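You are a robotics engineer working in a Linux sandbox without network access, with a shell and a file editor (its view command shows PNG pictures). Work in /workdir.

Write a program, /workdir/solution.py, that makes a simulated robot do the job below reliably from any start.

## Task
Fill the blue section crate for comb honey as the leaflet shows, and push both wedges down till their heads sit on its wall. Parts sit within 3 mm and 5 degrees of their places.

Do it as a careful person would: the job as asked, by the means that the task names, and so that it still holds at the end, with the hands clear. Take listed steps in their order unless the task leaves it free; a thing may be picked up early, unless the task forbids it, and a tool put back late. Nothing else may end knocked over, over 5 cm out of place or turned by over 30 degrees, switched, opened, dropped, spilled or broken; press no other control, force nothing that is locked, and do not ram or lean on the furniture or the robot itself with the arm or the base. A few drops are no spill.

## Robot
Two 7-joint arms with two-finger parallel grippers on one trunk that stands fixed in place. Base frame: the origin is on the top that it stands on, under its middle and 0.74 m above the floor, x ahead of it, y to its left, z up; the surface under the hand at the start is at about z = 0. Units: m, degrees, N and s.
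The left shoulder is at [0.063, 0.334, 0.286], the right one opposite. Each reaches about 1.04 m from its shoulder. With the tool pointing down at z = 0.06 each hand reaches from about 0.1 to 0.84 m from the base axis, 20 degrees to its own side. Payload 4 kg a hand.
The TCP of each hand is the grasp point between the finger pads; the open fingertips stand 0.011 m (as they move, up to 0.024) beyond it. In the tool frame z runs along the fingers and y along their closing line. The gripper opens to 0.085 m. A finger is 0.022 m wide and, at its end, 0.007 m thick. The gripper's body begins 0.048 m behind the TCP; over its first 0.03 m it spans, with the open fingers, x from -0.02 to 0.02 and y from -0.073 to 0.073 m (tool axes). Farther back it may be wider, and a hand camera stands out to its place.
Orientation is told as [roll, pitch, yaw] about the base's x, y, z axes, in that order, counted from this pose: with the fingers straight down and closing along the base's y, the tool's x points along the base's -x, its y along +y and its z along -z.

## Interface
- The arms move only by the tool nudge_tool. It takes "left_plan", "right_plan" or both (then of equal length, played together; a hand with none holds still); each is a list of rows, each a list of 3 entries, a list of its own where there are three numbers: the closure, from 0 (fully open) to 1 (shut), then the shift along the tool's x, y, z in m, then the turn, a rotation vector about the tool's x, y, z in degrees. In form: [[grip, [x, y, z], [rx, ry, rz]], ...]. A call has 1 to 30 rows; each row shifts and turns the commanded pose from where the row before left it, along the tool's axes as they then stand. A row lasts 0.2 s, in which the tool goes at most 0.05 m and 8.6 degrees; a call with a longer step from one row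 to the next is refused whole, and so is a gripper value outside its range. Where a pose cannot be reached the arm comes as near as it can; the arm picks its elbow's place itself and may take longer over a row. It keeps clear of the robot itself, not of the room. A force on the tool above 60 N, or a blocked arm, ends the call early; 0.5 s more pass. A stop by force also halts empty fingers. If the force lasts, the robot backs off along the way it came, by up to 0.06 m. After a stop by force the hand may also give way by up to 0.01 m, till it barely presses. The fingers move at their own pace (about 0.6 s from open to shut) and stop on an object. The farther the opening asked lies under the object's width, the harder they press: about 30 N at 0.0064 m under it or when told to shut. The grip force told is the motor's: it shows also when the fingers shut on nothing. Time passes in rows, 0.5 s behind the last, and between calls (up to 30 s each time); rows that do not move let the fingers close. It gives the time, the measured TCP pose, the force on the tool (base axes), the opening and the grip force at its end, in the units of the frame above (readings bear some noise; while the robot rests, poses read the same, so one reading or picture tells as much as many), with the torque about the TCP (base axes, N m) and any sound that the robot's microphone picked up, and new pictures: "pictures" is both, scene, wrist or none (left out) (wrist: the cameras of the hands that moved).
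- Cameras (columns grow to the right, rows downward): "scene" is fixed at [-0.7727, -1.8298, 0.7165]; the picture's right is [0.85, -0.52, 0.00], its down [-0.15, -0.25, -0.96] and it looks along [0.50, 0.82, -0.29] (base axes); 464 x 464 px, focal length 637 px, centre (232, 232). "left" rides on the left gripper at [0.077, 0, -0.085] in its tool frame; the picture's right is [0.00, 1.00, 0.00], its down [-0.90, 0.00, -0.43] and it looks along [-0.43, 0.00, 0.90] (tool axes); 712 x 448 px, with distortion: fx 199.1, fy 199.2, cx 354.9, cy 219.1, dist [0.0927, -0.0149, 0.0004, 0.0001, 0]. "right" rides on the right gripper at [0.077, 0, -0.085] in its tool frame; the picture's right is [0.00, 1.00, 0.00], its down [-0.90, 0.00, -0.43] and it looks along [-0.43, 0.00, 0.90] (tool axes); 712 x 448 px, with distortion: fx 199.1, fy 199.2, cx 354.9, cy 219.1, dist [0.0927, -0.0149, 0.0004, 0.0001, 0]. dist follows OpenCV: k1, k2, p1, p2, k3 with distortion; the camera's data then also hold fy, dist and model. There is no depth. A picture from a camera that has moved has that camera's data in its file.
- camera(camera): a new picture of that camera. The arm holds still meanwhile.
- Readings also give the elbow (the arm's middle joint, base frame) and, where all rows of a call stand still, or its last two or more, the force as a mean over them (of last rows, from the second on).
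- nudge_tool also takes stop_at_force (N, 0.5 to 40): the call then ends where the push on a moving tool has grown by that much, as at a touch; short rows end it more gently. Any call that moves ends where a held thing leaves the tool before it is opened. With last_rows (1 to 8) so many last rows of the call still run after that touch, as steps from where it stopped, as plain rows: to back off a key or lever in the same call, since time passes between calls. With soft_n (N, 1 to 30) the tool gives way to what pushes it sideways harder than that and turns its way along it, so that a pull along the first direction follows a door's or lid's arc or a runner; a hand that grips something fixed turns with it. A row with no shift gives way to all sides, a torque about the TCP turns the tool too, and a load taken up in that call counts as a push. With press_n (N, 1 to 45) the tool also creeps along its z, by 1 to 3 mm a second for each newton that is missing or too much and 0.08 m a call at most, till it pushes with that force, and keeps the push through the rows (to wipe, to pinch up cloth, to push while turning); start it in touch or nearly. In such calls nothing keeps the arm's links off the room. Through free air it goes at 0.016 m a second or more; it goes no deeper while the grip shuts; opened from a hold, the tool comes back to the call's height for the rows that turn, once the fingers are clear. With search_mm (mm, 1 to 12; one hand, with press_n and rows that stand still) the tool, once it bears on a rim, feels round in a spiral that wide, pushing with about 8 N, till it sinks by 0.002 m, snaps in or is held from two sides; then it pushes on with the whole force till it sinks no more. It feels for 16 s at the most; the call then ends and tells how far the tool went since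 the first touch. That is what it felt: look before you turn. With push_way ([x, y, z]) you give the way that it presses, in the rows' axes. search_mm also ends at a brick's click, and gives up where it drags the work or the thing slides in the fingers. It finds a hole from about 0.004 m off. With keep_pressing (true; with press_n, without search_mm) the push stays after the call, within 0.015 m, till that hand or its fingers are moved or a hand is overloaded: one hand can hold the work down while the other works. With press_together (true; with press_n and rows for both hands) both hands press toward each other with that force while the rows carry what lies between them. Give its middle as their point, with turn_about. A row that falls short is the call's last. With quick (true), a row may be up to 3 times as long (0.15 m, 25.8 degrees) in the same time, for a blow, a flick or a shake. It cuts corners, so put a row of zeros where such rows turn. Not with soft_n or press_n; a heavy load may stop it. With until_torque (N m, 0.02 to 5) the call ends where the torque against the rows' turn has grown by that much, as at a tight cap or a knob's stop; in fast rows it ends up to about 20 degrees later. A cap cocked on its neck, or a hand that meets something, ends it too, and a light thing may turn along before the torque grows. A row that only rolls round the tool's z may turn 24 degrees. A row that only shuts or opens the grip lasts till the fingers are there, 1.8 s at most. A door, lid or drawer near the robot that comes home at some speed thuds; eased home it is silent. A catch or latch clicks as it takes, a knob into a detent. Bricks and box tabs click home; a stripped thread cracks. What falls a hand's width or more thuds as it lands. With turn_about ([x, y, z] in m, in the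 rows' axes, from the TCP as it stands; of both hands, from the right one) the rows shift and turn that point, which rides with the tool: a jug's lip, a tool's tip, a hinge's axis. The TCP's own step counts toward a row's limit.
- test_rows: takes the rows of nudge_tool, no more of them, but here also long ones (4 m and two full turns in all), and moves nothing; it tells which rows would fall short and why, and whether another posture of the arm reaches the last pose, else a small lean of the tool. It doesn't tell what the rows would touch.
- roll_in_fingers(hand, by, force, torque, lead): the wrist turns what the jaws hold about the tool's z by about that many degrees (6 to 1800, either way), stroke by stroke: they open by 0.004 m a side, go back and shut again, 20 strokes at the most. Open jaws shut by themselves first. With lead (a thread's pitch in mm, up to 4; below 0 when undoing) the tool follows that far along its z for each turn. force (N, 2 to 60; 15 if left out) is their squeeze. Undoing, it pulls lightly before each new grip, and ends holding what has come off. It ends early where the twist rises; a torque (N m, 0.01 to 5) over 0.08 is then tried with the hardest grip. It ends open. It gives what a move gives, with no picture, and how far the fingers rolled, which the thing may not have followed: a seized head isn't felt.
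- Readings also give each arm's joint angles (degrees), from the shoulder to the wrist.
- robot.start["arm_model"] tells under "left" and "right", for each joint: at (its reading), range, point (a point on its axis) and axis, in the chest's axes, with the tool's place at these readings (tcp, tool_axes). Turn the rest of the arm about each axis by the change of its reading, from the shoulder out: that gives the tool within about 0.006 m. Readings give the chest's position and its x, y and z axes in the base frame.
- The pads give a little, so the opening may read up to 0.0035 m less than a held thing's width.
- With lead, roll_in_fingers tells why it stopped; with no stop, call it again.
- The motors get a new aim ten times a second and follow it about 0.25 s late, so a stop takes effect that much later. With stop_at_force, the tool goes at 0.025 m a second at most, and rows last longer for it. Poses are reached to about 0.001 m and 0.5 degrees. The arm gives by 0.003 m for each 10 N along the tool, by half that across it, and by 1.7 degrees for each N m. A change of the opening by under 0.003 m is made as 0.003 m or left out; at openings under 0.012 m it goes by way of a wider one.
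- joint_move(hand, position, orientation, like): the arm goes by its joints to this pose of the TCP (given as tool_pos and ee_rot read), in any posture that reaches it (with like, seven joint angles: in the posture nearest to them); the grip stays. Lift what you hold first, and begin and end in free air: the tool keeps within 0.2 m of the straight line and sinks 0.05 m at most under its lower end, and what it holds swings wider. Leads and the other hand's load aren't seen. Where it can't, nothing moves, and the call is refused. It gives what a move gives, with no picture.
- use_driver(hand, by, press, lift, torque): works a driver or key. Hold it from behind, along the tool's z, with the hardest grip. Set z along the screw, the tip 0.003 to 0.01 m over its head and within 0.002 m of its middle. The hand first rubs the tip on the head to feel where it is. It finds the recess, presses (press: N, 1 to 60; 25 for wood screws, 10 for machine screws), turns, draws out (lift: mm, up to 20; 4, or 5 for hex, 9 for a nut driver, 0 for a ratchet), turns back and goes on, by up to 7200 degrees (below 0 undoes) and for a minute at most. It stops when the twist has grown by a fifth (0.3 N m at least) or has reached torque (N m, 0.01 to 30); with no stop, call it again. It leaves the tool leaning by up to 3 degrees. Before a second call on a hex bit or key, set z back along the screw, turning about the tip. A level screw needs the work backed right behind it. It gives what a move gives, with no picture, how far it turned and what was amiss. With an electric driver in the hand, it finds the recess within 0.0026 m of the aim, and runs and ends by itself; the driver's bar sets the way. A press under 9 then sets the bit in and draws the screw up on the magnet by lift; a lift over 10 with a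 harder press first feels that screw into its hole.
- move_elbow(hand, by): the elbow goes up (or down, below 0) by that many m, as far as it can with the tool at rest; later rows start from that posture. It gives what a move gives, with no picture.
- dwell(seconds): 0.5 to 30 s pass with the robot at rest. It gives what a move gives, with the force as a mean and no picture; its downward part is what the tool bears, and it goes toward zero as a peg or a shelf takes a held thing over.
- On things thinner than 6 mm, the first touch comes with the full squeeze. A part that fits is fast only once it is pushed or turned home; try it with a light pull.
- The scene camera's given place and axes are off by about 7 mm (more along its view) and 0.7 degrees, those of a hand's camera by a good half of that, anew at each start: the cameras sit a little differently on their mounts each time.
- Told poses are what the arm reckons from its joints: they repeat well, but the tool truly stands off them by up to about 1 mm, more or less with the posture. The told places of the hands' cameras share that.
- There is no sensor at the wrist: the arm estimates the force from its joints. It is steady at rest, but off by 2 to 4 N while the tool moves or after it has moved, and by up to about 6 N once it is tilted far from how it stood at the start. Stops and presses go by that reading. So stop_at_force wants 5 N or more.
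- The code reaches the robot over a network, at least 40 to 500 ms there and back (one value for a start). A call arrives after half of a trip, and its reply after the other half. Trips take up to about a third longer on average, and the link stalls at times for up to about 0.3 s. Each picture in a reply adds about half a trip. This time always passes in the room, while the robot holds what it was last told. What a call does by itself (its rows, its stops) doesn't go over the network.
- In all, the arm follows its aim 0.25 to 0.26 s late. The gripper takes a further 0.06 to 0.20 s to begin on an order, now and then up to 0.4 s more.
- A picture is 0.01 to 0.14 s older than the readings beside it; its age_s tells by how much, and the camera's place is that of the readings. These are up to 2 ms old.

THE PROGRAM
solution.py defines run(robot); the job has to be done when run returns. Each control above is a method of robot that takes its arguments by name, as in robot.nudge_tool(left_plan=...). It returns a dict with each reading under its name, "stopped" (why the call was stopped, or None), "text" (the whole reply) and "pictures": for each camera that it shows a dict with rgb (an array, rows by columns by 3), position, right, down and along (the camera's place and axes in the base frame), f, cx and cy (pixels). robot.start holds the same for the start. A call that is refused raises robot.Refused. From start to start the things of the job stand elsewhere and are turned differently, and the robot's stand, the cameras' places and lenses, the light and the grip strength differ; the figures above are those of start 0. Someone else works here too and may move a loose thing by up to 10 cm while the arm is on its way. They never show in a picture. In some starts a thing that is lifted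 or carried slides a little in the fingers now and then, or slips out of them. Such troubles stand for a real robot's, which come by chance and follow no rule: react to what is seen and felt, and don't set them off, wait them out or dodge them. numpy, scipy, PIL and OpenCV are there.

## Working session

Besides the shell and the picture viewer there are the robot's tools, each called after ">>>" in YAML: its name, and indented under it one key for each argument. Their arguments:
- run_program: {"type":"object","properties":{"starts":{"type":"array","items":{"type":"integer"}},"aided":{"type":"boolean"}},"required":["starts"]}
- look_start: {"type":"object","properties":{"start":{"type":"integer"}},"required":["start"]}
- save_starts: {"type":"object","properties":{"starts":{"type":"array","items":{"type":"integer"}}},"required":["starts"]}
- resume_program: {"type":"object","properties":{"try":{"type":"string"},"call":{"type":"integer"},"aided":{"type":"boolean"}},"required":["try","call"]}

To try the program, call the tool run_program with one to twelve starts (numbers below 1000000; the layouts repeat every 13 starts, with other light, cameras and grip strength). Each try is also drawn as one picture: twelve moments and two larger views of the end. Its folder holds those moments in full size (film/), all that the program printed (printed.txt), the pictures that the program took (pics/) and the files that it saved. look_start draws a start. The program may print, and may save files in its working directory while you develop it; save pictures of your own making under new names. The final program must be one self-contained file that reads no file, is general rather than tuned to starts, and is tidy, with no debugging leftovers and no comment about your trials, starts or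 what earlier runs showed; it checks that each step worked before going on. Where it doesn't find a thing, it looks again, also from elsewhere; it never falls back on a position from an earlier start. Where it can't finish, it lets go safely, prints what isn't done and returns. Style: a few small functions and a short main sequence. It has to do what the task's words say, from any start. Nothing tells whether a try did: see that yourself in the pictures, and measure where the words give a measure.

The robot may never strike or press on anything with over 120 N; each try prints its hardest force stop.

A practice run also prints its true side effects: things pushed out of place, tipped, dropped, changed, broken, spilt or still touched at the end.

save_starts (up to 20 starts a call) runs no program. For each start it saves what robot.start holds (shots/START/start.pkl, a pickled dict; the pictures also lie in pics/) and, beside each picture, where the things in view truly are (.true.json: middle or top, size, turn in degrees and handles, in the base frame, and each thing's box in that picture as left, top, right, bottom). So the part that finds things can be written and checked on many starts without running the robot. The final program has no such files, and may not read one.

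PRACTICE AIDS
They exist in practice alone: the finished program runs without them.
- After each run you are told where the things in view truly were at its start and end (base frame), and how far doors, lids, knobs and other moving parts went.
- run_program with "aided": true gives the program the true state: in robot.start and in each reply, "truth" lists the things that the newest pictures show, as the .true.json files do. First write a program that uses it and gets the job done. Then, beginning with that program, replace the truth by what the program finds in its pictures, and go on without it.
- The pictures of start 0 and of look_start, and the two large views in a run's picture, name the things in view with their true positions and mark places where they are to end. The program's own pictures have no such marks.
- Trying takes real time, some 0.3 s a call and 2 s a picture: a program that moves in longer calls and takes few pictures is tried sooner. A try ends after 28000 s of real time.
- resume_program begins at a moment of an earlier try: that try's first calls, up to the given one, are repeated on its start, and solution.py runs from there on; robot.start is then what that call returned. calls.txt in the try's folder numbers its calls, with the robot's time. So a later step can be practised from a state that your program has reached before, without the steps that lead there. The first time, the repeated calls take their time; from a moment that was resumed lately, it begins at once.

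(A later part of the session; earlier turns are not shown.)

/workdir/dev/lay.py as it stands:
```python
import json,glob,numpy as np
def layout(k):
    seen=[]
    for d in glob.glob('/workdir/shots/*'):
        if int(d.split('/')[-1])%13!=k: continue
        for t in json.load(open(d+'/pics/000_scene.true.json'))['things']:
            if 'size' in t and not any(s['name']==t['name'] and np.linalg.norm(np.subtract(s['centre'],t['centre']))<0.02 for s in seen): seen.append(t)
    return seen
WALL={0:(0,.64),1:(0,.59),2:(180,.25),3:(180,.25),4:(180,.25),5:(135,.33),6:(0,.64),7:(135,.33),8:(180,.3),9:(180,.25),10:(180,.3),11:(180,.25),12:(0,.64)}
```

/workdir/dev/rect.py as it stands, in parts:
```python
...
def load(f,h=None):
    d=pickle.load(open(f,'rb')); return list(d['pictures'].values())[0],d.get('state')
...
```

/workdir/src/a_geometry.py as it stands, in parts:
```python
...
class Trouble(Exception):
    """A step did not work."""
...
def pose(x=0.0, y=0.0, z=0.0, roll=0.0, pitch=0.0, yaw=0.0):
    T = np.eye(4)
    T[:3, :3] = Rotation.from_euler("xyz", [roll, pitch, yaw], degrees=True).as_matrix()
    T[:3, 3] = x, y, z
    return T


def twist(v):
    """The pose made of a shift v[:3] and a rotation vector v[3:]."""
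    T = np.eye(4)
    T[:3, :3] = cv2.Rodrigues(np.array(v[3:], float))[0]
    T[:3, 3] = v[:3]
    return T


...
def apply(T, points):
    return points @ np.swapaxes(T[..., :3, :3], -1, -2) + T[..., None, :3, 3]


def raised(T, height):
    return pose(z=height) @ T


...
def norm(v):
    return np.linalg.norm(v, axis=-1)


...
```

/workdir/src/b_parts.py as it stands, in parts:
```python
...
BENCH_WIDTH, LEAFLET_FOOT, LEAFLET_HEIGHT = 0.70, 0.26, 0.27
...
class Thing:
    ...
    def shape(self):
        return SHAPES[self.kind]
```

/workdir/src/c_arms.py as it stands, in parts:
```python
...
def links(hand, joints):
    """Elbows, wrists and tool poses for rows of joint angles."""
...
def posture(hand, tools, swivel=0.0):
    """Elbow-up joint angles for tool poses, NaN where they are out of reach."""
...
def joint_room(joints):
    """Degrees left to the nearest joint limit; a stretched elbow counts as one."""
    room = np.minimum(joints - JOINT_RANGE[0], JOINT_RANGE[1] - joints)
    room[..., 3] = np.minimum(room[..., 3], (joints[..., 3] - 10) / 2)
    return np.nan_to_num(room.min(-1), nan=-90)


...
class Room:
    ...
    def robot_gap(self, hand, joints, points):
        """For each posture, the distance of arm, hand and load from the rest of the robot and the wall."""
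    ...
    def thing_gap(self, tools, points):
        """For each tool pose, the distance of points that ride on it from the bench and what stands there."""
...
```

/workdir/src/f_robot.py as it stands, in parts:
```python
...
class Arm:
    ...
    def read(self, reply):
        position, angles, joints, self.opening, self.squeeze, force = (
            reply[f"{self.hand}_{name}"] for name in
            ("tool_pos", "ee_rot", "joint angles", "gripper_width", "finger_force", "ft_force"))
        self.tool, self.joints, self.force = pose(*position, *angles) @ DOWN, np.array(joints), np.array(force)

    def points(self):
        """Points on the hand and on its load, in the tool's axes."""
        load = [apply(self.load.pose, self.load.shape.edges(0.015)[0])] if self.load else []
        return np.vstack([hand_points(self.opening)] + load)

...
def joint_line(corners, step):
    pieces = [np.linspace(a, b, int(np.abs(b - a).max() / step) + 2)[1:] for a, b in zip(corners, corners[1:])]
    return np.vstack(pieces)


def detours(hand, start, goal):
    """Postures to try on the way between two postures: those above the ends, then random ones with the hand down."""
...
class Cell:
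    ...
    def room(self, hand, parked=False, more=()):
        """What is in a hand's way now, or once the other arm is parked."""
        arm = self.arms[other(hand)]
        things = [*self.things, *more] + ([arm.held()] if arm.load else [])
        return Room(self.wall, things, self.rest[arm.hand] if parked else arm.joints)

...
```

```bash
cd /workdir; cat src/f_robot.py src/g_planning.py
```

```text
# ---------------------------------------------------------------- moving and looking

ROW_LIMIT = np.array([0.046, 8.0])


def straight(corners, step):
    """Poses along straight lines between the corners, a row apart."""
    poses = []
    for a, b in zip(corners, corners[1:]):
        count = int((apart(a, b) / (step, min(ROW_LIMIT[1], 400 * step))).max()) + 1
        poses += [a @ twist(between(a, b) * (i + 1) / count) for i in range(count)]
    return poses


class Arm:
    """One arm: its readings, the pose it was last told, and what it holds."""

    def __init__(self, robot, hand):
        self.robot, self.hand = robot, hand
        self.read(robot.start)
        self.aim, self.closure, self.load = self.tool, 0.0, None
        self.camera = Camera(robot.start["pictures"][hand], self.tool)
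        self.free = View(self.camera, robot.start["pictures"][hand]["rgb"], self.tool, (), fingers(FULL_OPENING)).free

    def read(self, reply):
        position, angles, joints, self.opening, self.squeeze, force = (
            reply[f"{self.hand}_{name}"] for name in
            ("tool_pos", "ee_rot", "joint angles", "gripper_width", "finger_force", "ft_force"))
        self.tool, self.joints, self.force = pose(*position, *angles) @ DOWN, np.array(joints), np.array(force)

    def points(self):
        """Points on the hand and on its load, in the tool's axes."""
        load = [apply(self.load.pose, self.load.shape.edges(0.015)[0])] if self.load else []
        return np.vstack([hand_points(self.opening)] + load)

    def held(self):
        """The load where it is in the room."""
        return Thing(self.load.kind, self.tool @ self.load.pose)

    def plan(self, poses):
        steps = [between(a, b) for a, b in zip([self.aim, *poses], poses)]
        return {f"{self.hand}_plan": [[self.closure, v[:3].tolist(), np.degrees(v[3:]).tolist()] for v in steps]}

    def follow(self, poses, **stops):
        """Moves through the poses, a row each. Tells whether a touch ended the move."""
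        for i in range(0, len(poses), 30):
            reply = self.robot.nudge_tool(pictures="none", **self.plan(poses[i:i + 30]), **stops)
            self.read(reply)
            self.aim = poses[i:i + 30][-1]
            if reply["stopped"] or (apart(self.aim, self.tool) > (0.012, 4)).any():
                self.aim = self.tool
                if not (stops and reply["stopped"]):
                    raise Trouble(f"the {self.hand} arm stopped short: {reply['stopped']}")
                return True
        return False

    def move(self, goal):
        self.follow(straight([self.aim, goal], ROW_LIMIT[0]))

    def feel(self, goals, step=0.005, force=10):
        """Moves slowly through the goals, allowing for how far the arm is off its aim. Tells whether it met nothing."""
        allowance = inv(self.tool) @ self.aim
        return not self.follow(straight([self.aim, *(goal @ allowance for goal in goals)], step), stop_at_force=force)

    def grip(self, opening):
        self.closure = float(np.clip(1 - opening / FULL_OPENING, 0, 1))
        self.follow([self.aim])

    def swing(self, joints):
        """Goes by the joints, in two halves where the tool's way bows much."""
        start, middle, goal = links(self.hand, np.linspace(self.joints, joints, 3))[2]
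        ends = np.array([start[:3, 3], goal[:3, 3]])
        if norm(middle[:3, 3] - ends.mean(0)) > 0.12 or middle[2, 3] < ends[:, 2].min() - 0.025:
            self.swing((self.joints + joints) / 2)
            return self.swing(joints)
        angles = Rotation.from_matrix((goal @ DOWN)[:3, :3]).as_euler("xyz", degrees=True)
        try:
            reply = self.robot.joint_move(hand=self.hand, position=goal[:3, 3].tolist(), orientation=angles.tolist(), like=joints.tolist())
        except self.robot.Refused as refusal:
            raise Trouble(f"the {self.hand} arm can't get there: {refusal}")
        self.read(reply)
        self.aim = self.tool
        if reply["stopped"]:
            raise Trouble(f"the {self.hand} arm stopped short: {reply['stopped']}")


def joint_line(corners, step):
    pieces = [np.linspace(a, b, int(np.abs(b - a).max() / step) + 2)[1:] for a, b in zip(corners, corners[1:])]
    return np.vstack(pieces)


def detours(hand, start, goal):
    """Postures to try on the way between two postures: those above the ends, then random ones with the hand down."""
    ends = links(hand, np.array([start, goal]))[2]
    for height in (0.04, 0.08, 0.12, 0.18):
        yield from posture(hand, raised(ends, height))
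    random = np.random.default_rng(0)
    for spread in np.linspace(0.3, 2, 600):
        tool = links(hand, start + random.random() * (goal - start))[2][0]
        shift, turned = spread * random.normal((0, 0, 0.04), 0.06), spread * random.normal(0, (0.15, 0.15, 0.6))
        yield posture(hand, pose(*shift) @ tool @ twist(np.r_[0, 0, 0, turned]), spread * random.normal(0, 8))[0]


def route(room, hand, start, goal, points):
    """Postures from start to goal between which the arm and its load keep clear. Two trees grow till they meet."""
    def gaps(joints):
        yield joint_room(joints).min()
        yield room.thing_gap(links(hand, joints)[2], points).min()
        yield room.robot_gap(hand, joints, points).min()

    def clear(a, b):
        return all(gap >= need for step in (15, 2.5) for gap, need in zip(gaps(joint_line([a, b], step)), needed))

    def grown(tree, target):
        for branch in sorted(tree, key=lambda branch: norm(branch[-1] - target) + 20 * len(branch))[:3]:
            if clear(branch[-1], target):
                tree.append([*branch, target])
                return tree[-1]

    needed = np.minimum((3, 0.025, 0.025), np.array(list(gaps(np.array([start, goal])))) - (1, 0.002, 0.002))
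    if clear(start, goal):
        return [start, goal]
    trees = [[start]], [[goal]]
    for via in detours(hand, start, goal):
        if np.isfinite(via).all() and clear(via, via):
            there, back = (grown(tree, via) for tree in trees)
            if there and back:
                corners = there + back[-2::-1]
                for i in range(len(corners) - 2, 0, -1):
                    if clear(corners[i - 1], corners[i + 1]):
                        del corners[i]
                return corners
    raise Trouble(f"no free way for the {hand} arm")


@lru_cache(None)
def lookout(hand, azimuth, radius, tilt, height, yaw=180):
    """A tool pose out from the shoulder that looks down; at the usual yaw the camera is on the far side."""
    side = 1 if hand == "left" else -1
    return pose(*SHOULDER[hand][:2], yaw=side * azimuth) @ pose(radius, 0, height, pitch=-tilt) @ pose(yaw=yaw) @ DOWN


class Cell:
    """The robot and what it knows of the bench."""

    def __init__(self, robot):
        self.robot = robot
        self.arms = {hand: Arm(robot, hand) for hand in HANDS}
        self.scene_camera = Camera(robot.start["pictures"]["scene"], np.eye(4))
        self.things, self.packed = [], []
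        self.views = [self.view(name, picture) for name, picture in robot.start["pictures"].items()]
        self.wall, self.rest = find_wall(self.views), {}

    def view(self, name, picture):
        rods, hands = list(MAST), {hand: (fingers(round(arm.opening, 3)), arm.tool) for hand, arm in self.arms.items()}
        for hand, arm in self.arms.items():
            rods += [(SHOULDER[hand] * (1, 1, 0), SHOULDER[hand], LINK_RADIUS)] + arm_rods(hand, arm.joints)[:2 if hand == name else 3]
        if name == "scene":
            return View(self.scene_camera, picture["rgb"], np.eye(4), [r for r in rods if r[0][2] < 0.8], None, hands.values())
        return View(self.arms[name].camera, picture["rgb"], self.arms[name].tool, rods, hands[name][0], [hands[other(name)]])

    def look(self, *arms):
        reply = self.robot.dwell(seconds=0.5)
        for arm in arms:
            arm.read(reply)
        return [self.view(arm.hand, self.robot.camera(camera=arm.hand)["pictures"][arm.hand]) for arm in arms]

    def room(self, hand, parked=False, more=()):
        """What is in a hand's way now, or once the other arm is parked."""
        arm = self.arms[other(hand)]
        things = [*self.things, *more] + ([arm.held()] if arm.load else [])
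        return Room(self.wall, things, self.rest[arm.hand] if parked else arm.joints)

    @property
    def crate(self):
        return next(thing for thing in self.things if thing.kind == "crate")

    def travel(self, arm, goal):
        """Takes the arm through free air to a posture."""
        for joints in route(self.room(arm.hand), arm.hand, arm.joints, goal, arm.points())[1:]:
            arm.swing(joints)

    def clear_postures(self, hand, tools):
        """Those of the tool poses that an empty hand can take with room to spare, as postures."""
        room, points, joints = self.room(hand), hand_points(FULL_OPENING), posture(hand, tools)
        joints = joints[joint_room(joints) > 5]
        return joints[(room.robot_gap(hand, joints, points) > 0.03) & (room.thing_gap(links(hand, joints)[2], points) > 0.04)]

    def park(self, arm):
        """Takes an arm out of the other one's way."""
        self.rest[arm.hand] = arm.joints
        for joints in self.clear_postures(arm.hand, [lookout(arm.hand, a, 0.3, 0, 0.34) for a in (90, 75, 60, 45, 30, 105, 120, 15, 0)])[:1]:
            self.rest[arm.hand] = joints
            if apart(links(arm.hand, joints)[2][0], arm.tool)[0] > 0.03:
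                self.travel(arm, joints)

    def lookouts(self, centre, radius, count, hands=HANDS):
        """Postures, by hand, from which the cameras best see the bench round a centre."""
        cells = plane(0.08, radius / 8, centre, (radius, radius)).reshape(-1, 3)
        depth = self.wall[2] - cells[:, :2] @ self.wall[:2]
        cells = cells[(norm(cells[:, :2] - centre) < radius) & (depth > LEAFLET_FOOT - 0.05) & (depth < BENCH_WIDTH)]
        options = []
        for hand in hands:
            arm = self.arms[hand]
            tools = [lookout(hand, a, r, t, 0.28) for a, r, t in product(range(-120, 151, 30), (0.3, 0.45), (0, 20))]
            for joints in self.clear_postures(hand, tools):
                local = apply(inv(links(hand, joints)[2][0] @ arm.camera.mount), cells)
                worth = sample(arm.free, arm.camera.lens.pixels(local)[None])[0] * np.minimum(1, (0.35 / norm(local)) ** 2)
                options.append([hand, joints, worth])
        chosen, seen = {hand: [] for hand in hands}, 0
        for _ in range(min(count, len(options))):
            best = int(np.argmax([np.sqrt(seen + worth + 0.05).sum() for _, _, worth in options]))
            hand, joints, worth = options.pop(best)
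            chosen[hand].append(joints)
            seen = seen + worth
            for option in options:
                if option[0] == hand and abs(option[1][0] - joints[0]) < 5:
                    option[2] = option[2] / 2
        return chosen

    def survey(self, centre, radius, count, hands=HANDS):
        """New views of the bench round a centre."""
        views = []
        for hand, postures in self.lookouts(centre, radius, count, hands).items():
            arm = self.arms[hand]
            for joints in sorted(postures, key=lambda joints: abs(joints[0] - arm.joints[0])):
                self.travel(arm, joints)
                views += self.look(arm)
            if len(hands) > 1:
                self.park(arm)
        return views

    def side_posts(self, arm, facing, stages):
        """Postures from which an arm's camera sees a face from the side, the best first. Stages are pairs of room and target."""
        target, random = stages[0][1], np.random.default_rng(0)
        tools = np.tile(np.eye(4), (40000, 1, 1))
        tools[:, :3, :3] = Rotation.from_euler("zyz", random.uniform((0, 100, 0), (360, 180, 360), (len(tools), 3)), degrees=True).as_matrix()
        tools[:, :3, 3] = target * (1, 1, 0) + random.uniform((-0.5, -0.5, 0.16), (0.5, 0.5, 0.34), (len(tools), 3))
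        joints = posture(arm.hand, tools)
        tools, joints = tools[joint_room(joints) > 10], joints[joint_room(joints) > 10]
        frames, spread = tools @ arm.camera.mount, target + 0.08 * np.vstack([np.eye(3), -np.eye(3)])
        free = sample(arm.free, arm.camera.lens.pixels(apply(inv(frames), spread))).mean(1)
        distance, sight = norm(frames[:, :3, 3] - target), unit(frames[:, :3, 3] - target)
        worth = free ** 3 * (0.3 * norm(sight[:, :2]) + np.abs(sight @ facing)) / np.maximum(distance, 0.27)
        worth *= ramp(sight[:, 2], -0.2, 0.35) * (1 - np.abs(joints - arm.joints).max(1) / 600)
        for i in np.argsort(-worth)[:(worth > 0.3).sum()]:
            rays = [apply(inv(tools[i]), np.linspace(aim + 0.1 * sight[i], frames[i, :3, 3], 25)) for _, aim in stages]
            if all(room.robot_gap(arm.hand, joints[i], points)[0] > gap and room.thing_gap(tools[i], points)[0] > gap
                   for (room, _), ray in zip(stages, rays) for points, gap in ((arm.points(), 0.045), (ray, 0.01))):
                yield joints[i]

# ---------------------------------------------------------------- planning

def at(x, y, z, roll=0.0, pitch=0.0):
    return pose(x * MM, y * MM, z * MM, roll, pitch)


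@dataclass(eq=False)
class Place:
    """Where a part belongs, in the crate's axes: x along it, -y towards the wall with the ribs."""
    name: str
    kind: str
    pose: np.ndarray
    part: Thing = None

    def way(self, side, beside):
        """The part's poses on its way in, in legs, from above the crate to where it is let go.

        Each tight gap is entered one side at a time: the part is set lightly against that side before it passes the other.
        A board dips the end at which it is held, a section uses the separator and its neighbour."""
        x, y, z = self.pose[:3, 3] / MM
        away, against, dip = -3 * side, 1.6 * side, 3 * side
        if self.kind == "separator":
            return [[at(0, y, 110)], [at(0, y, 81)], [at(0, y, 58), at(away, y, 38, pitch=dip)],
                    [at(away, y, 24, pitch=dip), at(against, y, 24, pitch=dip), at(against, y, 18)], [at(0, y, z + 0.3)]]
        if self.kind == "follower":
            return [[at(away, y - 10, 130)], [at(away, y - 10, 86, pitch=dip), at(away, y - 4, 86, pitch=dip)],
                    [at(away, y - 4, 74.5, pitch=dip), at(against, y - 4, 74.5, pitch=dip), at(against, y - 4, 67)],
                    [at(0, y - 3, 9)], [at(0, y + 0.4, z + 0.5)]]
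        if self.kind == "wedge":
            return [[at(x, y - 4, 120)], [at(x, y - 4, 81), at(x, y + 3.3, 81)], [at(x, y + 3.3, 72), at(x, y + 0.6, z + 29)]]
        clear, down, last = x + np.sign(x) * np.array((3, -1.2, -0.3) if beside else (-3.5, -3.5, 0.5))
        if y > 0:
            return [[at(clear, y + 3, 125)], [at(clear, y + 3, 83)], [at(down, y - 1.4, 81), at(down, y - 1.4, 68)],
                    [at((down + x) / 2, y - 0.3, 10)], [at(last, y - 0.3, z + 0.3)]]
        # The front row leans outward, which leaves room for a finger between the rows.
        legs = [[(clear, 118)], [(clear, 78)], [(down, 76), (down, 63)], [((down + x) / 2, 5)], [(last, 0)]]
        return [[at(u, y, z + 3.6, roll=8) @ at(0, 0, up) for u, up in leg] for leg in legs]

    def tools(self, grasp, beside=False):
        """The tool's poses on that way, for a tool pose in the place's axes."""
        return [[T @ grasp for T in leg] for leg in self.way(1 if grasp[0, 3] > 0 else -1, beside)]


def leaflet_steps():
    """The places, in groups that are filled one after the other."""
    return [[Place("the separator", "separator", at(0, 11, 13.5))],
            [Place("a section of the back row", "section", at(x, 37, 5)) for x in (-54.5, 54.5)],
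            [Place("a section of the front row", "section", at(x, -15, 5)) for x in (-54.5, 54.5)],
            [Place("the follower", "follower", at(0, -44, 5))],
            [Place("a wedge", "wedge", at(x, -59.5, 23)) for x in (-65, 65)]]


@dataclass(eq=False)
class Grasp:
    """The tool's pose in a part's axes."""
    pose: np.ndarray
    width: float
    effort: float


# For each kind: the turn from its y to the closing line, its width there, and where along its top it can be taken.
HOLDS = {"section": [(0, 0.048, (0, 0.025, -0.025, 0.042, -0.042))], "separator": [(0, 0.003, (0, 0.06, -0.06, 0.085, -0.085))],
         "follower": [(0, 0.01, (0,))], "wedge": [(90, 0.024, (0,)), (0, 0.02, (0,))]}
LIFT, GAPE, RELEASE = 0.11, 0.011, 0.005


@lru_cache
def grasps(kind):
    found = []
    for turned, width, offsets in HOLDS[kind]:
        for offset, tilt, side in product(offsets, range(-70, 71, 10), (0, 180)):
            tips = SHAPES[kind].high[2] - 0.018 + 0.011 * abs(np.sin(np.radians(tilt)))
            T = pose(yaw=turned) @ pose(offset, 0, tips, pitch=tilt) @ pose(yaw=side) @ DOWN @ pose(z=-fingertip(width))
            camera_below = max(0, -T[2, 0])
            found.append(Grasp(T, width, abs(tilt) / 10 + abs(offset) / 0.025 + 4 * camera_below))
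    return sorted(found, key=lambda grasp: grasp.effort)


def passage(room, hand, tools, opening):
    """How awkward it is for a hand to pass these tool poses, and the posture to begin in."""
    options = [(np.inf, None)]
    for swivel in (0, 20, -20, 40, -40):
        joints = posture(hand, tools, swivel)
        play = joint_room(joints).min()
        if play > 4 and np.ptp(joints, axis=0).max() < 90 and abs(swivel) / 10 < options[-1][0]:
            gap = room.robot_gap(hand, joints, hand_points(opening)).min()
            if gap > 0.022:
                options.append((abs(swivel) / 10 + 5 * ramp(gap, 0.06, 0.022) + 3 * ramp(play, 15, 4), joints[0]))
    effort, joints = min(options, key=lambda option: option[0])
    gap = -1 if joints is None else room.thing_gap(tools, hand_points(opening, 0.005)).min()
    return (effort + 3 * ramp(gap, 0.005, 0.001), joints) if gap > 0.001 else (np.inf, None)


@dataclass
class Plan:
    effort: float
    part: Thing = None
    place: Place = None
    hand: str = None
    grasp: Grasp = None
    flip: np.ndarray = None
    over_part: np.ndarray = None
    over_place: np.ndarray = None


def plan_next(cell, steps):
    """How to bring the next part in, chosen so that the others of its kind can still reach their places."""
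    group = next(group for group in steps if not all(place.part for place in group))
    kind = group[0].kind
    empty = [place for places in steps for place in places if place.kind == kind and not place.part]
    parts = [thing for thing in cell.things if thing.kind == kind and thing not in cell.packed]
    earlier = [Thing(kind, cell.crate.pose @ place.pose) for place in group if not place.part]

    @lru_cache(None)
    def fetch(part, grasp, hand):
        tools = np.array([raised(part.pose @ grasp.pose, height) for height in (LIFT, 0.025, 0)])
        return passage(cell.room(hand, parked=True), hand, tools, grasp.width + GAPE)

    @lru_cache(None)
    def bring(place, grasp, hand, flip):
        room = cell.room(hand, parked=True, more=[] if place in group else earlier)
        tools = cell.crate.pose @ np.array([leg[0] for leg in place.tools(pose(yaw=flip) @ grasp.pose)[:-1]] + place.tools(pose(yaw=flip) @ grasp.pose)[-1])
        return passage(room, hand, tools, grasp.width + RELEASE)

    @lru_cache(None)
    def pair(part, place):
        best = Plan(100, part, place)
        for grasp, hand, flip in product(grasps(kind), HANDS, (0,) if kind == "wedge" else (0, 180)):
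            if grasp.effort < best.effort and grasp.effort + fetch(part, grasp, hand)[0] < best.effort:
                (first, over_part), (second, over_place) = fetch(part, grasp, hand), bring(place, grasp, hand, flip)
                swing = 0 if over_place is None else np.abs(over_part - over_place).max() / 120
                plan = Plan(grasp.effort + first + second + swing, part, place, hand, grasp, pose(yaw=flip), over_part, over_place)
                best = min(best, plan, key=lambda plan: plan.effort)
        return best

    orders = [[pair(part, place) for part, place in zip(order, empty)] for order in permutations(parts)]
    for order in sorted(orders, key=lambda order: sum(plan.effort for plan in order)):
        for plan in sorted(order, key=lambda plan: -plan.effort):
            if plan.hand and plan.place in group:
                return plan
    raise Trouble(f"no arm can bring {group[0].name} in")


def plan_press(cell, wedge):
    """The hand, its posture above a wedge, and the tool pose at which shut fingertips meet the wedge's top."""
    best = np.inf, None, None, None
    for hand, yaw, tilt in product(HANDS, range(0, 360, 30), (0, 15, -15, 30, -30)):
        lean = pose(yaw=yaw) @ pose(pitch=tilt) @ DOWN @ pose(z=-fingertip(0))
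        tool = cell.crate.pose @ wedge.pose @ pose(z=SHAPES["wedge"].high[2] + 0.011 * abs(np.sin(np.radians(tilt)))) @ lean
        if abs(tilt) / 5 < best[0]:
            room = cell.room(hand, parked=True)
            room.things.remove(wedge.part)
            effort, joints = passage(room, hand, np.array([raised(tool, height) for height in (0.08, 0.02, 0)]), 0)
            if joints is not None:
                effort += abs(tilt) / 5 + np.abs(joints - cell.arms[hand].joints).max() / 120
                best = min(best, (effort, hand, joints, inv(cell.crate.pose) @ tool), key=lambda option: option[0])
    if not best[1]:
        raise Trouble("no arm can press a wedge")
    return best[1:]
```

```bash
cd /workdir; cat src/h_job.py; cat dev/hooks.py dev/build.py dev/brief.sh
```

```text
# ---------------------------------------------------------------- the job

def explore(cell):
    """Looks the bench over and finds the crate and its parts."""
    for arm in sorted(cell.arms.values(), key=lambda arm: -abs(arm.tool[1, 3])):
        cell.park(arm)
        cell.views += cell.look(arm)
    cell.wall = find_wall(cell.views)
    grid = plane(0.05, 0.01)
    blue = sum(ndimage.gaussian_filter(sample(view.maps["blue"], view.project(grid)), 5) for view in cell.views)
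    centre = grid.reshape(-1, 3)[(blue * (cell.wall[2] - grid[..., :2] @ cell.wall[:2] > LEAFLET_FOOT)).argmax(), :2]
    cell.views += cell.survey(centre, 0.48, 7)
    for arm in cell.arms.values():
        calibrate(arm.camera, cell.views)
    cell.wall = find_wall(cell.views)
    views = [view for view in cell.views if view.camera is not cell.scene_camera]
    for kind, count in (("crate", 1), ("section", 4), ("follower", 1), ("separator", 1), ("wedge rack", 1)):
        found = find(views, kind, count, cell.things, cell.wall, centre, 0.55, TURNED_MOUNT)
        if len(found) < count:
            raise Trouble(f"can't find the {kind}")
        cell.things += found
        centre = cell.crate.pose[:2, 3]
        fit(views, dict.fromkeys(cell.things, STANDING), (), TURNED_MOUNT, BLURS[1:])
    cell.things += wedges_in(cell.things[-1], views, cell.things[:-1])


def locate(cell, views, thing):
    """Corrects the pose of a standing thing, and of what is packed in it."""
    before, others = thing.pose, [t for t in cell.things if t is not thing] + [a.held() for a in cell.arms.values() if a.load]
    thing.pose = aligned(before, UP, before[:3, 3])
    if examine(views, {thing: STANDING}, others, OTHER_ARM)[0] < SEEN:
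        thing.pose = before
        raise Trouble(f"the {thing.kind} isn't where it was")
    for part in cell.packed if thing.kind == "crate" else ():
        part.pose = thing.pose @ inv(before) @ part.pose


def locate_load(cell, views, arm):
    """Corrects how the load sits in the fingers. It is taken to have slid only where the pictures fit clearly better so."""
    closing, pads = np.abs(arm.load.pose[1, :3]), arm.tool @ pose(z=0.012)
    firm, loose = (slack(*(0.5 + 6 * k * (1 - closing)), *(0.4 + 4 * k * closing)) for k in (0, 1 if len(views) > 1 else 0.2))
    guesses = [(0, 0, firm, BLURS[2:]), (0, 0, loose, BLURS[2:]), (0, 0, loose, BLURS)]
    guesses += [(drop, turned, loose, BLURS) for turned in (0, 8, -8, 18, -18, 32, -32) for drop in (0.003, 0.01)]
    others, tried = [t for t in cell.things if t is not cell.crate], []
    for drop, turned, play, blurs in guesses:
        held = Thing(arm.load.kind, raised(pads @ pose(pitch=turned) @ inv(pads) @ arm.held().pose, -drop))
        crate = Thing("crate", cell.crate.pose)
        share = examine(views, {held: play, crate: STANDING}, others, OTHER_ARM, blurs)[0]
        tried.append((share - (0.05 if tried else 0), held, crate))
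        share, held, crate = max(tried, key=lambda entry: entry[0])
        if len(tried) > 2 and share > 0.6:
            break
    if share < SEEN:
        raise Trouble(f"lost sight of the {held.kind} in the hand")
    arm.load.pose = inv(arm.tool) @ cell.crate.pose @ inv(crate.pose) @ held.pose


def pick(cell, plan):
    arm, part, width = cell.arms[plan.hand], plan.part, plan.grasp.width
    cell.park(cell.arms[other(plan.hand)])
    arm.grip(width + GAPE)
    cell.travel(arm, plan.over_part)
    for height in (0.03, 0):
        locate(cell, cell.look(arm), part)
        if not arm.feel([raised(part.pose @ plan.grasp.pose, height)]):
            raise Trouble(f"the hand met something at the {part.kind}")
    arm.grip(width - 0.008)
    if abs(arm.opening - width) > 0.004:
        raise Trouble(f"the grip missed the {part.kind}")
    cell.things.remove(part)
    arm.load = Thing(part.kind, aligned(inv(arm.tool) @ part.pose, np.array([0.0, 1.0, 0.0]), np.zeros(3)))
    arm.load.pose[1, 3] = 0
    if not arm.feel([raised(arm.tool, 0.06)]):
        raise Trouble(f"the {part.kind} is stuck")
    arm.move(raised(arm.aim, LIFT - 0.06))


def post_watcher(cell, arm, tools):
    """Brings the free hand to where it sees the load from the side, while the arm passes these tool poses."""
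    watcher = cell.arms[other(arm.hand)]
    watcher.grip(FULL_OPENING)
    now, low = cell.room(watcher.hand), posture(arm.hand, tools[-1])[0]
    stages = [(now, apply(arm.tool @ arm.load.pose, arm.load.shape.middle[None])[0] - 0.04 * UP)]
    if np.isfinite(low).all():
        stages.append((Room(now.wall, now.things, low), tools[-1][:3, 3] * (1, 1, 0) + 0.085 * UP))
    for joints in islice(cell.side_posts(watcher, arm.tool[:3, 1], stages), 4):
        try:
            cell.travel(watcher, joints)
            return [watcher]
        except Trouble:
            continue
    return []


def misfit(cell, eyes, goal):
    """Looks, and tells how far the load's farthest corner is from where a pose in the crate's axes puts it."""
    views, arm = cell.look(*eyes), eyes[0]
    locate(cell, views, cell.crate)
    locate_load(cell, views, arm)
    corners = arm.load.shape.corners.reshape(-1, 3)
    return norm(apply(arm.held().pose, corners) - apply(cell.crate.pose @ goal, corners)).max()


def lower(cell, eyes, legs):
    """Takes the load through the legs of its way in, with a look after each. Tells whether it arrived."""
    arm, passed = eyes[0], []

    def carry(leg):
        return arm.feel([cell.crate.pose @ T @ inv(arm.load.pose) for T in leg], 0.004)

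    misfit(cell, eyes, legs[0][0])
    for leg in legs:
        free = carry(leg)
        off = misfit(cell, eyes, leg[-1])
        if free and 0.002 < off and len(passed) < 2:
            free = carry(leg[-1:])
            off = misfit(cell, eyes, leg[-1])
        if off > 0.004 or not (free or leg is legs[-1]):
            carry(passed[::-1])
            return False
        passed += leg
    return True


def insert(cell, plan, beside):
    arm = cell.arms[plan.hand]
    cell.travel(arm, plan.over_place)
    planned = plan.place.tools(plan.flip @ plan.grasp.pose, beside)
    eyes = [arm] + post_watcher(cell, arm, [cell.crate.pose @ leg[-1] for leg in planned])
    legs = [[T @ inv(plan.grasp.pose) for T in leg] for leg in planned]
    if not any(lower(cell, eyes, legs) for _ in range(3)):
        raise Trouble(f"the {plan.part.kind} doesn't go in")
    arm.grip(plan.grasp.width + RELEASE)
    along = arm.held().pose[:3, 2]
    plan.part.pose, arm.load = cell.crate.pose @ plan.place.pose @ plan.flip, None
    cell.things.append(plan.part)
    cell.packed.append(plan.part)
    plan.place.part = plan.part
    arm.feel([pose(*0.03 * along) @ arm.tool])
    arm.move(raised(arm.aim, 0.05))
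    inspect(cell, eyes, [plan.place])


def inspect(cell, eyes, places):
    views = cell.look(*eyes)
    locate(cell, views, cell.crate)
    for place in places:
        part, crate = Thing(place.kind, place.part.pose), Thing("crate", cell.crate.pose)
        examine(views, {part: SEATED, crate: STANDING}, [t for t in cell.things if t not in (cell.crate, place.part)], OTHER_ARM)


def press(cell, place):
    hand, above, touch = plan_press(cell, place)
    arm = cell.arms[hand]
    cell.park(cell.arms[other(hand)])
    arm.grip(0)
    cell.travel(arm, above)
    locate(cell, cell.look(arm), cell.crate)
    arm.feel([raised(cell.crate.pose @ touch, 0.035)])
    arm.feel([raised(cell.crate.pose @ touch, -0.008)], 0.003, 25)
    arm.move(raised(cell.crate.pose @ touch, 0.08))
    inspect(cell, [arm], [place])


def run(robot):
    cell, steps = Cell(robot), leaflet_steps()
    try:
        explore(cell)
        for group in steps:
            for count in range(len(group)):
                plan = plan_next(cell, steps)
                pick(cell, plan)
                insert(cell, plan, beside=count > 0)
        for place in steps[-1]:
            press(cell, place)
    except Trouble as trouble:
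        print("Not done:", trouble)

# ================================================================ dev hooks
import pickle as _pk, time as _tm, sys as _sys
np.set_printoptions(precision=3, suppress=True, linewidth=200, legacy='1.25')
_N=[0]; _T0=_tm.time(); _LAST={'t':0,'calls':0}; _LOG=open('log.txt','w')
def log(*a): print(f"[{_LAST['t']:.0f}]",*a,file=_LOG,flush=True)
def _md(v): return ' '.join(f'{x:.1f}' for x in np.r_[v[:3]*1000,np.degrees(v[3:])])
def _wrap(owner,name):
    def deco(f):
        if owner is None: old=globals()[name]; globals()[name]=lambda *a,**k:f(old,*a,**k)
        else: old=getattr(owner,name); setattr(owner,name,lambda *a,**k:f(old,*a,**k))
    return deco
@_wrap(Cell,'view')
def _(old,self,name,picture):
    v=old(self,name,picture); v.n=_N[0]; _N[0]+=1; _LAST['cell']=self
    arms={h:dict(tool=a.tool,joints=a.joints,opening=a.opening,mount=a.camera.mount,load=a.load and (a.load.kind,a.load.pose)) for h,a in self.arms.items()}
    _pk.dump(dict(name=name,picture=picture,arms=arms,things=[(t.kind,t.pose) for t in self.things],wall=getattr(self,'wall',None),truth=_LAST.get('truth'),t=_LAST['t']),open(f'v{v.n:03d}.pkl','wb'))
    return v
@_wrap(Cell,'look')
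def _(old,self,*arm):
    class R:
        def __getattr__(s,n): return getattr(robot,n)
        def camera(s,**k):
            r=robot.camera(**k); _LAST['truth']=r.get('truth'); return r
    robot=self.robot; self.robot=R()
    try: return old(self,*arm)
    finally: self.robot=robot
@_wrap(Arm,'read')
def _(old,self,reply):
    old(self,reply); _LAST['t']=reply['time']
    if reply['stopped']: log('  STOP',self.hand,reply['stopped'],'tool',self.tool[:3,3],'F',self.force,'w',self.opening)
    for l in reply['text'].split('\n'):
        if any(k in l for k in('sound','thud','click','short','slip','left the')): log('  TEXT',l[:200])
@_wrap(Cell,'travel')
def _(old,self,arm,goal):
    old(self,arm,goal); log('  travel',arm.hand,goal.round(),'off',(arm.joints-goal).round())
@_wrap(Arm,'swing')
def _(old,self,j):
    old(self,j)
    if np.abs(self.joints-j).max()>12: log('  SWING OFF',self.hand,j.round(),(self.joints-j).round())
@_wrap(Arm,'feel')
def _(old,self,goal,*a,**k):
    r=old(self,goal,*a,**k); log('  feel',r,'off',_md(between(goal[-1],self.tool)),'F',self.force); return r
@_wrap(Arm,'grip')
def _(old,self,w):
    old(self,w); log(f'  grip {w*1000:.1f} -> {self.opening*1000:.1f} {self.squeeze}N')
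@_wrap(None,'examine')
def _(old,views,slacks,*a,**k):
    before={t:t.pose for t in slacks}; r=old(views,slacks,*a,**k); cell=_LAST['cell']
    if len(views)<=2:
        crate=next((t for t in slacks if t.kind=='crate'),None)
        log(f'  v{views[0].n}{"+"*(len(views)-1)}',' | '.join(f"{t.kind[:3]} {s:.2f} "+(f"at {_md(between(crate.pose,t.pose@pose(yaw=180*((inv(crate.pose)@t.pose)[0,0]<0))))} " if crate and t is not crate else '')+(f"moved {_md(between(before[t],t.pose))}" if len(slacks)==1 or (len(slacks)==2 and t is not crate) else '') for t,s in zip(slacks,r)))
    return r
@_wrap(None,'plan_next')
def _(old,*a,**k):
    p=old(*a,**k); log('PLAN',p.place.name,p.place.pose[:2,3],p.hand,f'effort {p.effort:.1f} part',p.part.pose[:3,3],'grasp',p.grasp.pose[:3,3],'z',p.grasp.pose[:3,2],'x',p.grasp.pose[:3,0],'real',round(_tm.time()-_T0)); return p
@_wrap(Trouble,'__init__')
def _(old,self,*a):
    old(self,*a); log('TROUBLE',*a)
@_wrap(None,'misfit')
def _(old,cell,eyes,goal):
    r=old(cell,eyes,goal); log(f'  misfit {r*1000:.1f}:',_md(between(cell.crate.pose@goal@pose(yaw=180*(goal[0,0]<0)),eyes[0].held().pose@pose(yaw=180*(goal[0,0]<0))))); return r
import glob,sys
s=''.join(open(f).read().rstrip('\n')+'\n\n' for f in sorted(glob.glob('/workdir/src/*.py'))).rstrip('\n')+'\n'
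for f in sys.argv[1:]: s+=open('/workdir/dev/'+f+'.py').read()
open('/workdir/solution.py','w').write(s); compile(s,'s','exec'); print(len(s.split('\n')),'lines')
for r in "$@"; do echo "== $r"; grep -E 'PLAN|misfit|STOP|TEXT|TROUBLE|SWING' runs/$r/log.txt | sed -E 's/^\[[0-9]+\] +misfit ([0-9.]+):.*/\1/; s/PLAN (a|the) (.*) \[[-0-9. ]*\] (left|right) effort ([0-9.]+).*/PLAN \2 \3 \4/; s/section of the //; s/STOP (left|right) stopped[^:]*: (.{22}).*/STOP(\2)/; s/ +/ /g' | tr '\n' ' ' | sed -E 's/(\[[0-9]+\] PLAN)/\n\1/g'; echo; done
```

```bash
cd /workdir; python - <<'EOF'
import re
p='src/g_planning.py'; s=open(p).read()
s=s.replace('''# For each kind: the turn from its y to the closing line, its width there, and where along its top it can be taken.
HOLDS = {"section": [(0, 0.048, (0, 0.025, -0.025, 0.042, -0.042))], "separator": [(0, 0.003, (0, 0.06, -0.06, 0.085, -0.085))],
         "follower": [(0, 0.01, (0,))], "wedge": [(90, 0.024, (0,)), (0, 0.02, (0,))]}
''','''# For each kind: the turn from its y to the closing line, its width there, and how deep and where along its top it is taken.
HOLDS = {"section": [(0, 0.048, 0.022, (0, 0.025, -0.025, 0.042, -0.042))],
         "separator": [(0, 0.003, 0.027, (0, 0.06, -0.06, 0.085, -0.085))],
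         "follower": [(0, 0.01, 0.024, (0,))], "wedge": [(90, 0.024, 0.026, (0,)), (0, 0.02, 0.026, (0,))]}
''')
s=s.replace("for turned, width, offsets in HOLDS[kind]:","for turned, width, depth, offsets in HOLDS[kind]:")
s=s.replace("high[2] - 0.018 + 0.011","high[2] - depth + 0.011")
open(p,'w').write(s)

p='src/f_robot.py'; s=open(p).read()
a=s.index('def detours'); b=s.index('@lru_cache(None)\ndef lookout')
s=s[:a]+'''def detours(hand, start, goal, level):
    """Postures to try on the way between two postures: those above the ends, then random ones that stray ever farther.

    With level, the hand leans as at one of the ends and stays at about their height."""
    ends = links(hand, np.array([start, goal]))[2]
    for height in (0.02, 0.04, 0.08, 0.12, 0.18):
        yield from posture(hand, raised(ends, height))
    random = np.random.default_rng(0)
    for spread in np.linspace(0.2, 2, 600):
        tool = links(hand, start + random.random() * (goal - start))[2][0]
        shift, turned = spread * random.normal((0, 0, 0.04), 0.06), spread * random.normal(0, (0.15, 0.15, 0.6))
        tool = pose(*shift) @ tool @ twist(np.r_[0, 0, 0, turned])
        if level:
            end = ends[random.integers(2)]
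            R = tool[:2, :3] @ end[:2, :3].T
            yaw = np.degrees(np.arctan2(R[1, 0] - R[0, 1], R[0, 0] + R[1, 1]))
            tool = pose(*tool[:2, 3], ends[:, 2, 3].max() + 0.05 * random.random(), yaw=yaw) @ pose(*-end[:3, 3]) @ end
        yield posture(hand, tool, spread * random.normal(0, 8))[0]


def route(room, hand, start, goal, points, load=None, ease=1):
    """Postures from start to goal between which the arm keeps clear. Two trees grow till they meet.

    A load is carried low, level and away from the bench's edge; ease tells how strictly."""
    def gaps(joints):
        yield joint_room(joints).min()
        tools = links(hand, joints)[2]
        if load:
            middle = apply(tools @ load.pose, load.shape.middle[None])[:, 0]
            yield -middle[:, 2].max()
            yield (tools @ load.pose)[:, 2, 2].min()
            yield BENCH_WIDTH - room.wall[2] + (middle[:, :2] @ room.wall[:2]).min()
        yield room.thing_gap(tools, points).min()
        yield room.robot_gap(hand, joints, points).min()

    def clear(a, b):
        return all(gap >= need for step in (15, 2.5) for gap, need in zip(gaps(joint_line([a, b], step)), needed))

    def grown(tree, target):
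        for branch in sorted(tree, key=lambda branch: norm(branch[-1] - target) + 20 * len(branch))[:3]:
            if clear(branch[-1], target):
                tree.append([*branch, target])
                return tree[-1]

    care = [(1, 0.02 * ease), (1, 0.01 * ease ** 2), (0.15, 0.01 * ease)] if load else []
    wanted, margin = np.transpose([(3, 1), *care, (0.025, 0.002), (0.025, 0.002)])
    needed = np.minimum(wanted, np.array(list(gaps(np.array([start, goal])))) - margin)
    if clear(start, goal):
        return [start, goal]
    trees = [[start]], [[goal]]
    for via in detours(hand, start, goal, load and ease < 4):
        if np.isfinite(via).all() and clear(via, via):
            there, back = (grown(tree, via) for tree in trees)
            if there and back:
                corners = there + back[-2::-1]
                for i in range(len(corners) - 2, 0, -1):
                    if clear(corners[i - 1], corners[i + 1]):
                        del corners[i]
                return corners
    if load and ease < 16:
        return route(room, hand, start, goal, points, load, ease * 2.5)
    raise Trouble(f"no free way for the {hand} arm")


'''+s[b:]
s=s.replace("arm.joints, goal, arm.points())[1:]:","arm.joints, goal, arm.points(), arm.load)[1:]:")
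open(p,'w').write(s)
EOF
cat dev/t_plan.py; cat dev/fake.py | head -80; cat dev/lib.py
```

```text
exec(open('/workdir/dev/lib.py').read()); exec(open('/workdir/dev/fake.py').read())
import time
from multiprocessing import Pool
cv2.setNumThreads(1)
def one(s):
    st=pickle.load(open(f'/workdir/shots/{s}/start.pkl','rb')); cell=Cell(Fake(st)); t0=time.time()
    a,c=WALL[s%13]; cell.wall=np.array([np.cos(np.radians(a)),np.sin(np.radians(a)),c])
    for h in sorted(HANDS,key=lambda h:-abs(cell.arms[h].tool[1,3])): cell.park(cell.arms[h])
    cell.things=true_things(s); steps=leaflet_steps(); out=[]
    try:
        for _ in range(8):
            p=plan_next(cell,steps); arm=cell.arms[p.hand]
            tool=p.grasp.pose; tilt=np.degrees(np.arccos(-tool[2,2]))
            out.append(f"{p.hand[0]}{p.effort:.0f}/{tilt:.0f}")
            cell.park(cell.arms[other(p.hand)]); arm.grip(p.grasp.width+GAPE); cell.travel(arm,p.over_part)
            cell.things.remove(p.part); arm.load=Thing(p.part.kind,inv(p.grasp.pose)); cell.travel(arm,p.over_place)
            tl=[cell.crate.pose@leg[-1] for leg in p.place.tools(p.flip@p.grasp.pose)]; w=post_watcher(cell,arm,tl)
            d=(w[0].tool@w[0].camera.mount)[:3,3]-tl[1][:3,3] if w else None
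            out[-1]+=f"[{norm(d)*100:.0f},{abs(unit(d)@tl[1][:3,1]):.1f}]" if w else '[-]'; arm.load=None
            p.part.pose=cell.crate.pose@p.place.pose@p.flip; p.place.part=p.part; cell.packed.append(p.part); cell.things.append(p.part)
        for w in steps[-1]:
            h,q,T=plan_press(cell,w); out.append(f"P{h[0]}{np.degrees(np.arccos(-T[2,2].round(6))):.0f}")
    except Trouble as e: out.append(str(e))
    return f"{s%13} "+' '.join(out)+f' {time.time()-t0:.0f}s sim {cell.robot.t:.0f}'
with Pool(2) as p:
    for l in p.map(one,[0,1,2,3,4,5,6,20,8,9,10,11,12]): print(l)
# kinematic stand-in for the robot, for offline checks of the planner
class Fake:
    class Refused(Exception): pass
    def __init__(s,start):
        s.start=start; s.st=dict(start); s.t=0
        s.T={h:pose(*start[h+'_tool_pos'],*start[h+'_ee_rot'])@DOWN for h in HANDS}
    def rep(s,h=None,q=None):
        if h:
            T=s.T[h]; s.st[h+'_tool_pos']=T[:3,3].tolist(); s.st[h+'_ee_rot']=Rotation.from_matrix((T@DOWN)[:3,:3]).as_euler('xyz',degrees=True).tolist()
            s.st[h+'_joint angles']=list(posture(h,T)[0] if q is None else q)
        s.st['time']=s.t; s.st['text']=''; return dict(s.st)
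    def nudge_tool(s,**k):
        h='left' if 'left_plan' in k else 'right'; rows=k[h+'_plan']; assert 1<=len(rows)<=30
        for g,d,r in rows:
            assert norm(d)<=0.05 and norm(r)<=8.6,(d,r)
            s.T[h]=s.T[h]@twist(np.r_[d,np.radians(r)]); s.st[h+'_gripper_width']=0.085*(1-g); s.t+=0.2
        s.t+=0.7
        return s.rep(h)
    def test_rows(s,**k): return {'text':''}
    def joint_move(s,hand,position,orientation,like):
        s.T[hand]=pose(*position,*orientation)@DOWN; s.t+=4; return s.rep(hand,like)
    def dwell(s,seconds): s.t+=seconds; return s.rep()
    def camera(s,camera): return {'pictures':{camera:s.start['pictures'][camera]}}
import glob,pickle,sys,json
sys.path.insert(0,'/workdir/dev')
for f in sorted(glob.glob('/workdir/src/*.py')): exec(compile(open(f).read(),f,'exec'))
from lay import layout,WALL
np.set_printoptions(precision=3,suppress=True,linewidth=200)
from types import SimpleNamespace as NS
K={'section crate':'crate','honey section':'section','slotted separator':'separator','follower board':'follower','wedge':'wedge','wedge rack':'wedge rack','board rack':'board rack'}
def true_things(s):
    return [Thing(K[t['name']],pose(t['centre'][0],t['centre'][1],t['foot_top_z'][0],yaw=t['yaw'])) for t in layout(s%13) if K.get(t['name']) in SHAPES]
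def load_run(run,which=None,told=False):
    """views of a run, rebuilt offline"""
    fs=sorted(glob.glob(f'/workdir/runs/{run}/v*.pkl')); cams={}; views=[]
    for i,f in enumerate(fs):
        if i>2 and which is not None and i not in which: continue
        d=pickle.load(open(f,'rb')); n=d['name']
        if n not in cams: cams[n]=Camera(d['picture'],np.eye(4) if n=='scene' else d['arms'][n]['tool'])
        if which is not None and i not in which: continue
        c=NS(arms={h:NS(camera=cams.get(h),**a) for h,a in d['arms'].items()},scene_camera=cams.get('scene'))
        v=Cell.view(c,n,d['picture']); v.d=d; v.n=i; v.name=n
        if told and n!='scene': v.carrier=told_frame(d['picture'])@inv(cams[n].mount)
        views.append(v)
    return views
def draw(view,things,scale=2,others=(),box=None):
    im=cv2.resize(view.rgb[...,::-1].astype(np.uint8),None,fx=scale,fy=scale,interpolation=cv2.INTER_CUBIC)
    for t in things:
        tr=Trace(view,t,[*things,*others],2)
        if not tr.count: continue
        sure=tr.pull(np.zeros(12),0.5)[1]/tr.weight
        for p,s in zip((tr.pixels+0.5)*scale-0.5,sure): cv2.circle(im,tuple(int(round(x)) for x in p),0 if scale<3 else 1,(0,255,0) if s>0.5 else (255,0,255),-1)
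    return im[::-1,::-1].copy() if view.camera.lens.size[0]>500 else im
def tile(ims,cols,out='/tmp/m.png'):
    H=max(i.shape[0] for i in ims);W=max(i.shape[1] for i in ims)
    ims=[np.pad(i,((0,H-i.shape[0]),(0,W-i.shape[1]),(0,0))) for i in ims]
    while len(ims)%cols: ims.append(ims[0]*0)
    cv2.imwrite(out,np.vstack([np.hstack(ims[i:i+cols]) for i in range(0,len(ims),cols)]).astype(np.uint8))
def mmdeg(v): return np.r_[v[:3]*1000,np.degrees(v[3:])].round(2)
SURVEYS=sorted((g.split('/')[-1] for g in glob.glob('/workdir/runs/009_*')+glob.glob('/workdir/runs/010_*')),key=lambda r:int(r.split('start')[1])%13)
def start_of(run): return int(run.split('start')[1])
def load_view(run,n):
    """one view with the state it was taken in -> view, things, held"""
    import os
    run=glob.glob(f'/workdir/runs/{run}*')[0] if '/' not in run and not os.path.isdir(f'/workdir/runs/{run}') else f'/workdir/runs/{run}'
    d=pickle.load(open(f'{run}/v{n:03d}.pkl','rb')); name=d['name']; a=d['arms'][name]
    cam=Camera(d['picture'],a['tool']); cam.mount=a['mount']
    c=NS(arms={h:NS(camera=cam,**x) for h,x in d['arms'].items()})
    v=Cell.view(c,name,d['picture']); v.d=d; v.n=n; v.name=name
    things=[Thing(k,p) for k,p in d['things']]
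    return v,things,a['load'] and Thing(a['load'][0],a['tool']@a['load'][1])
```

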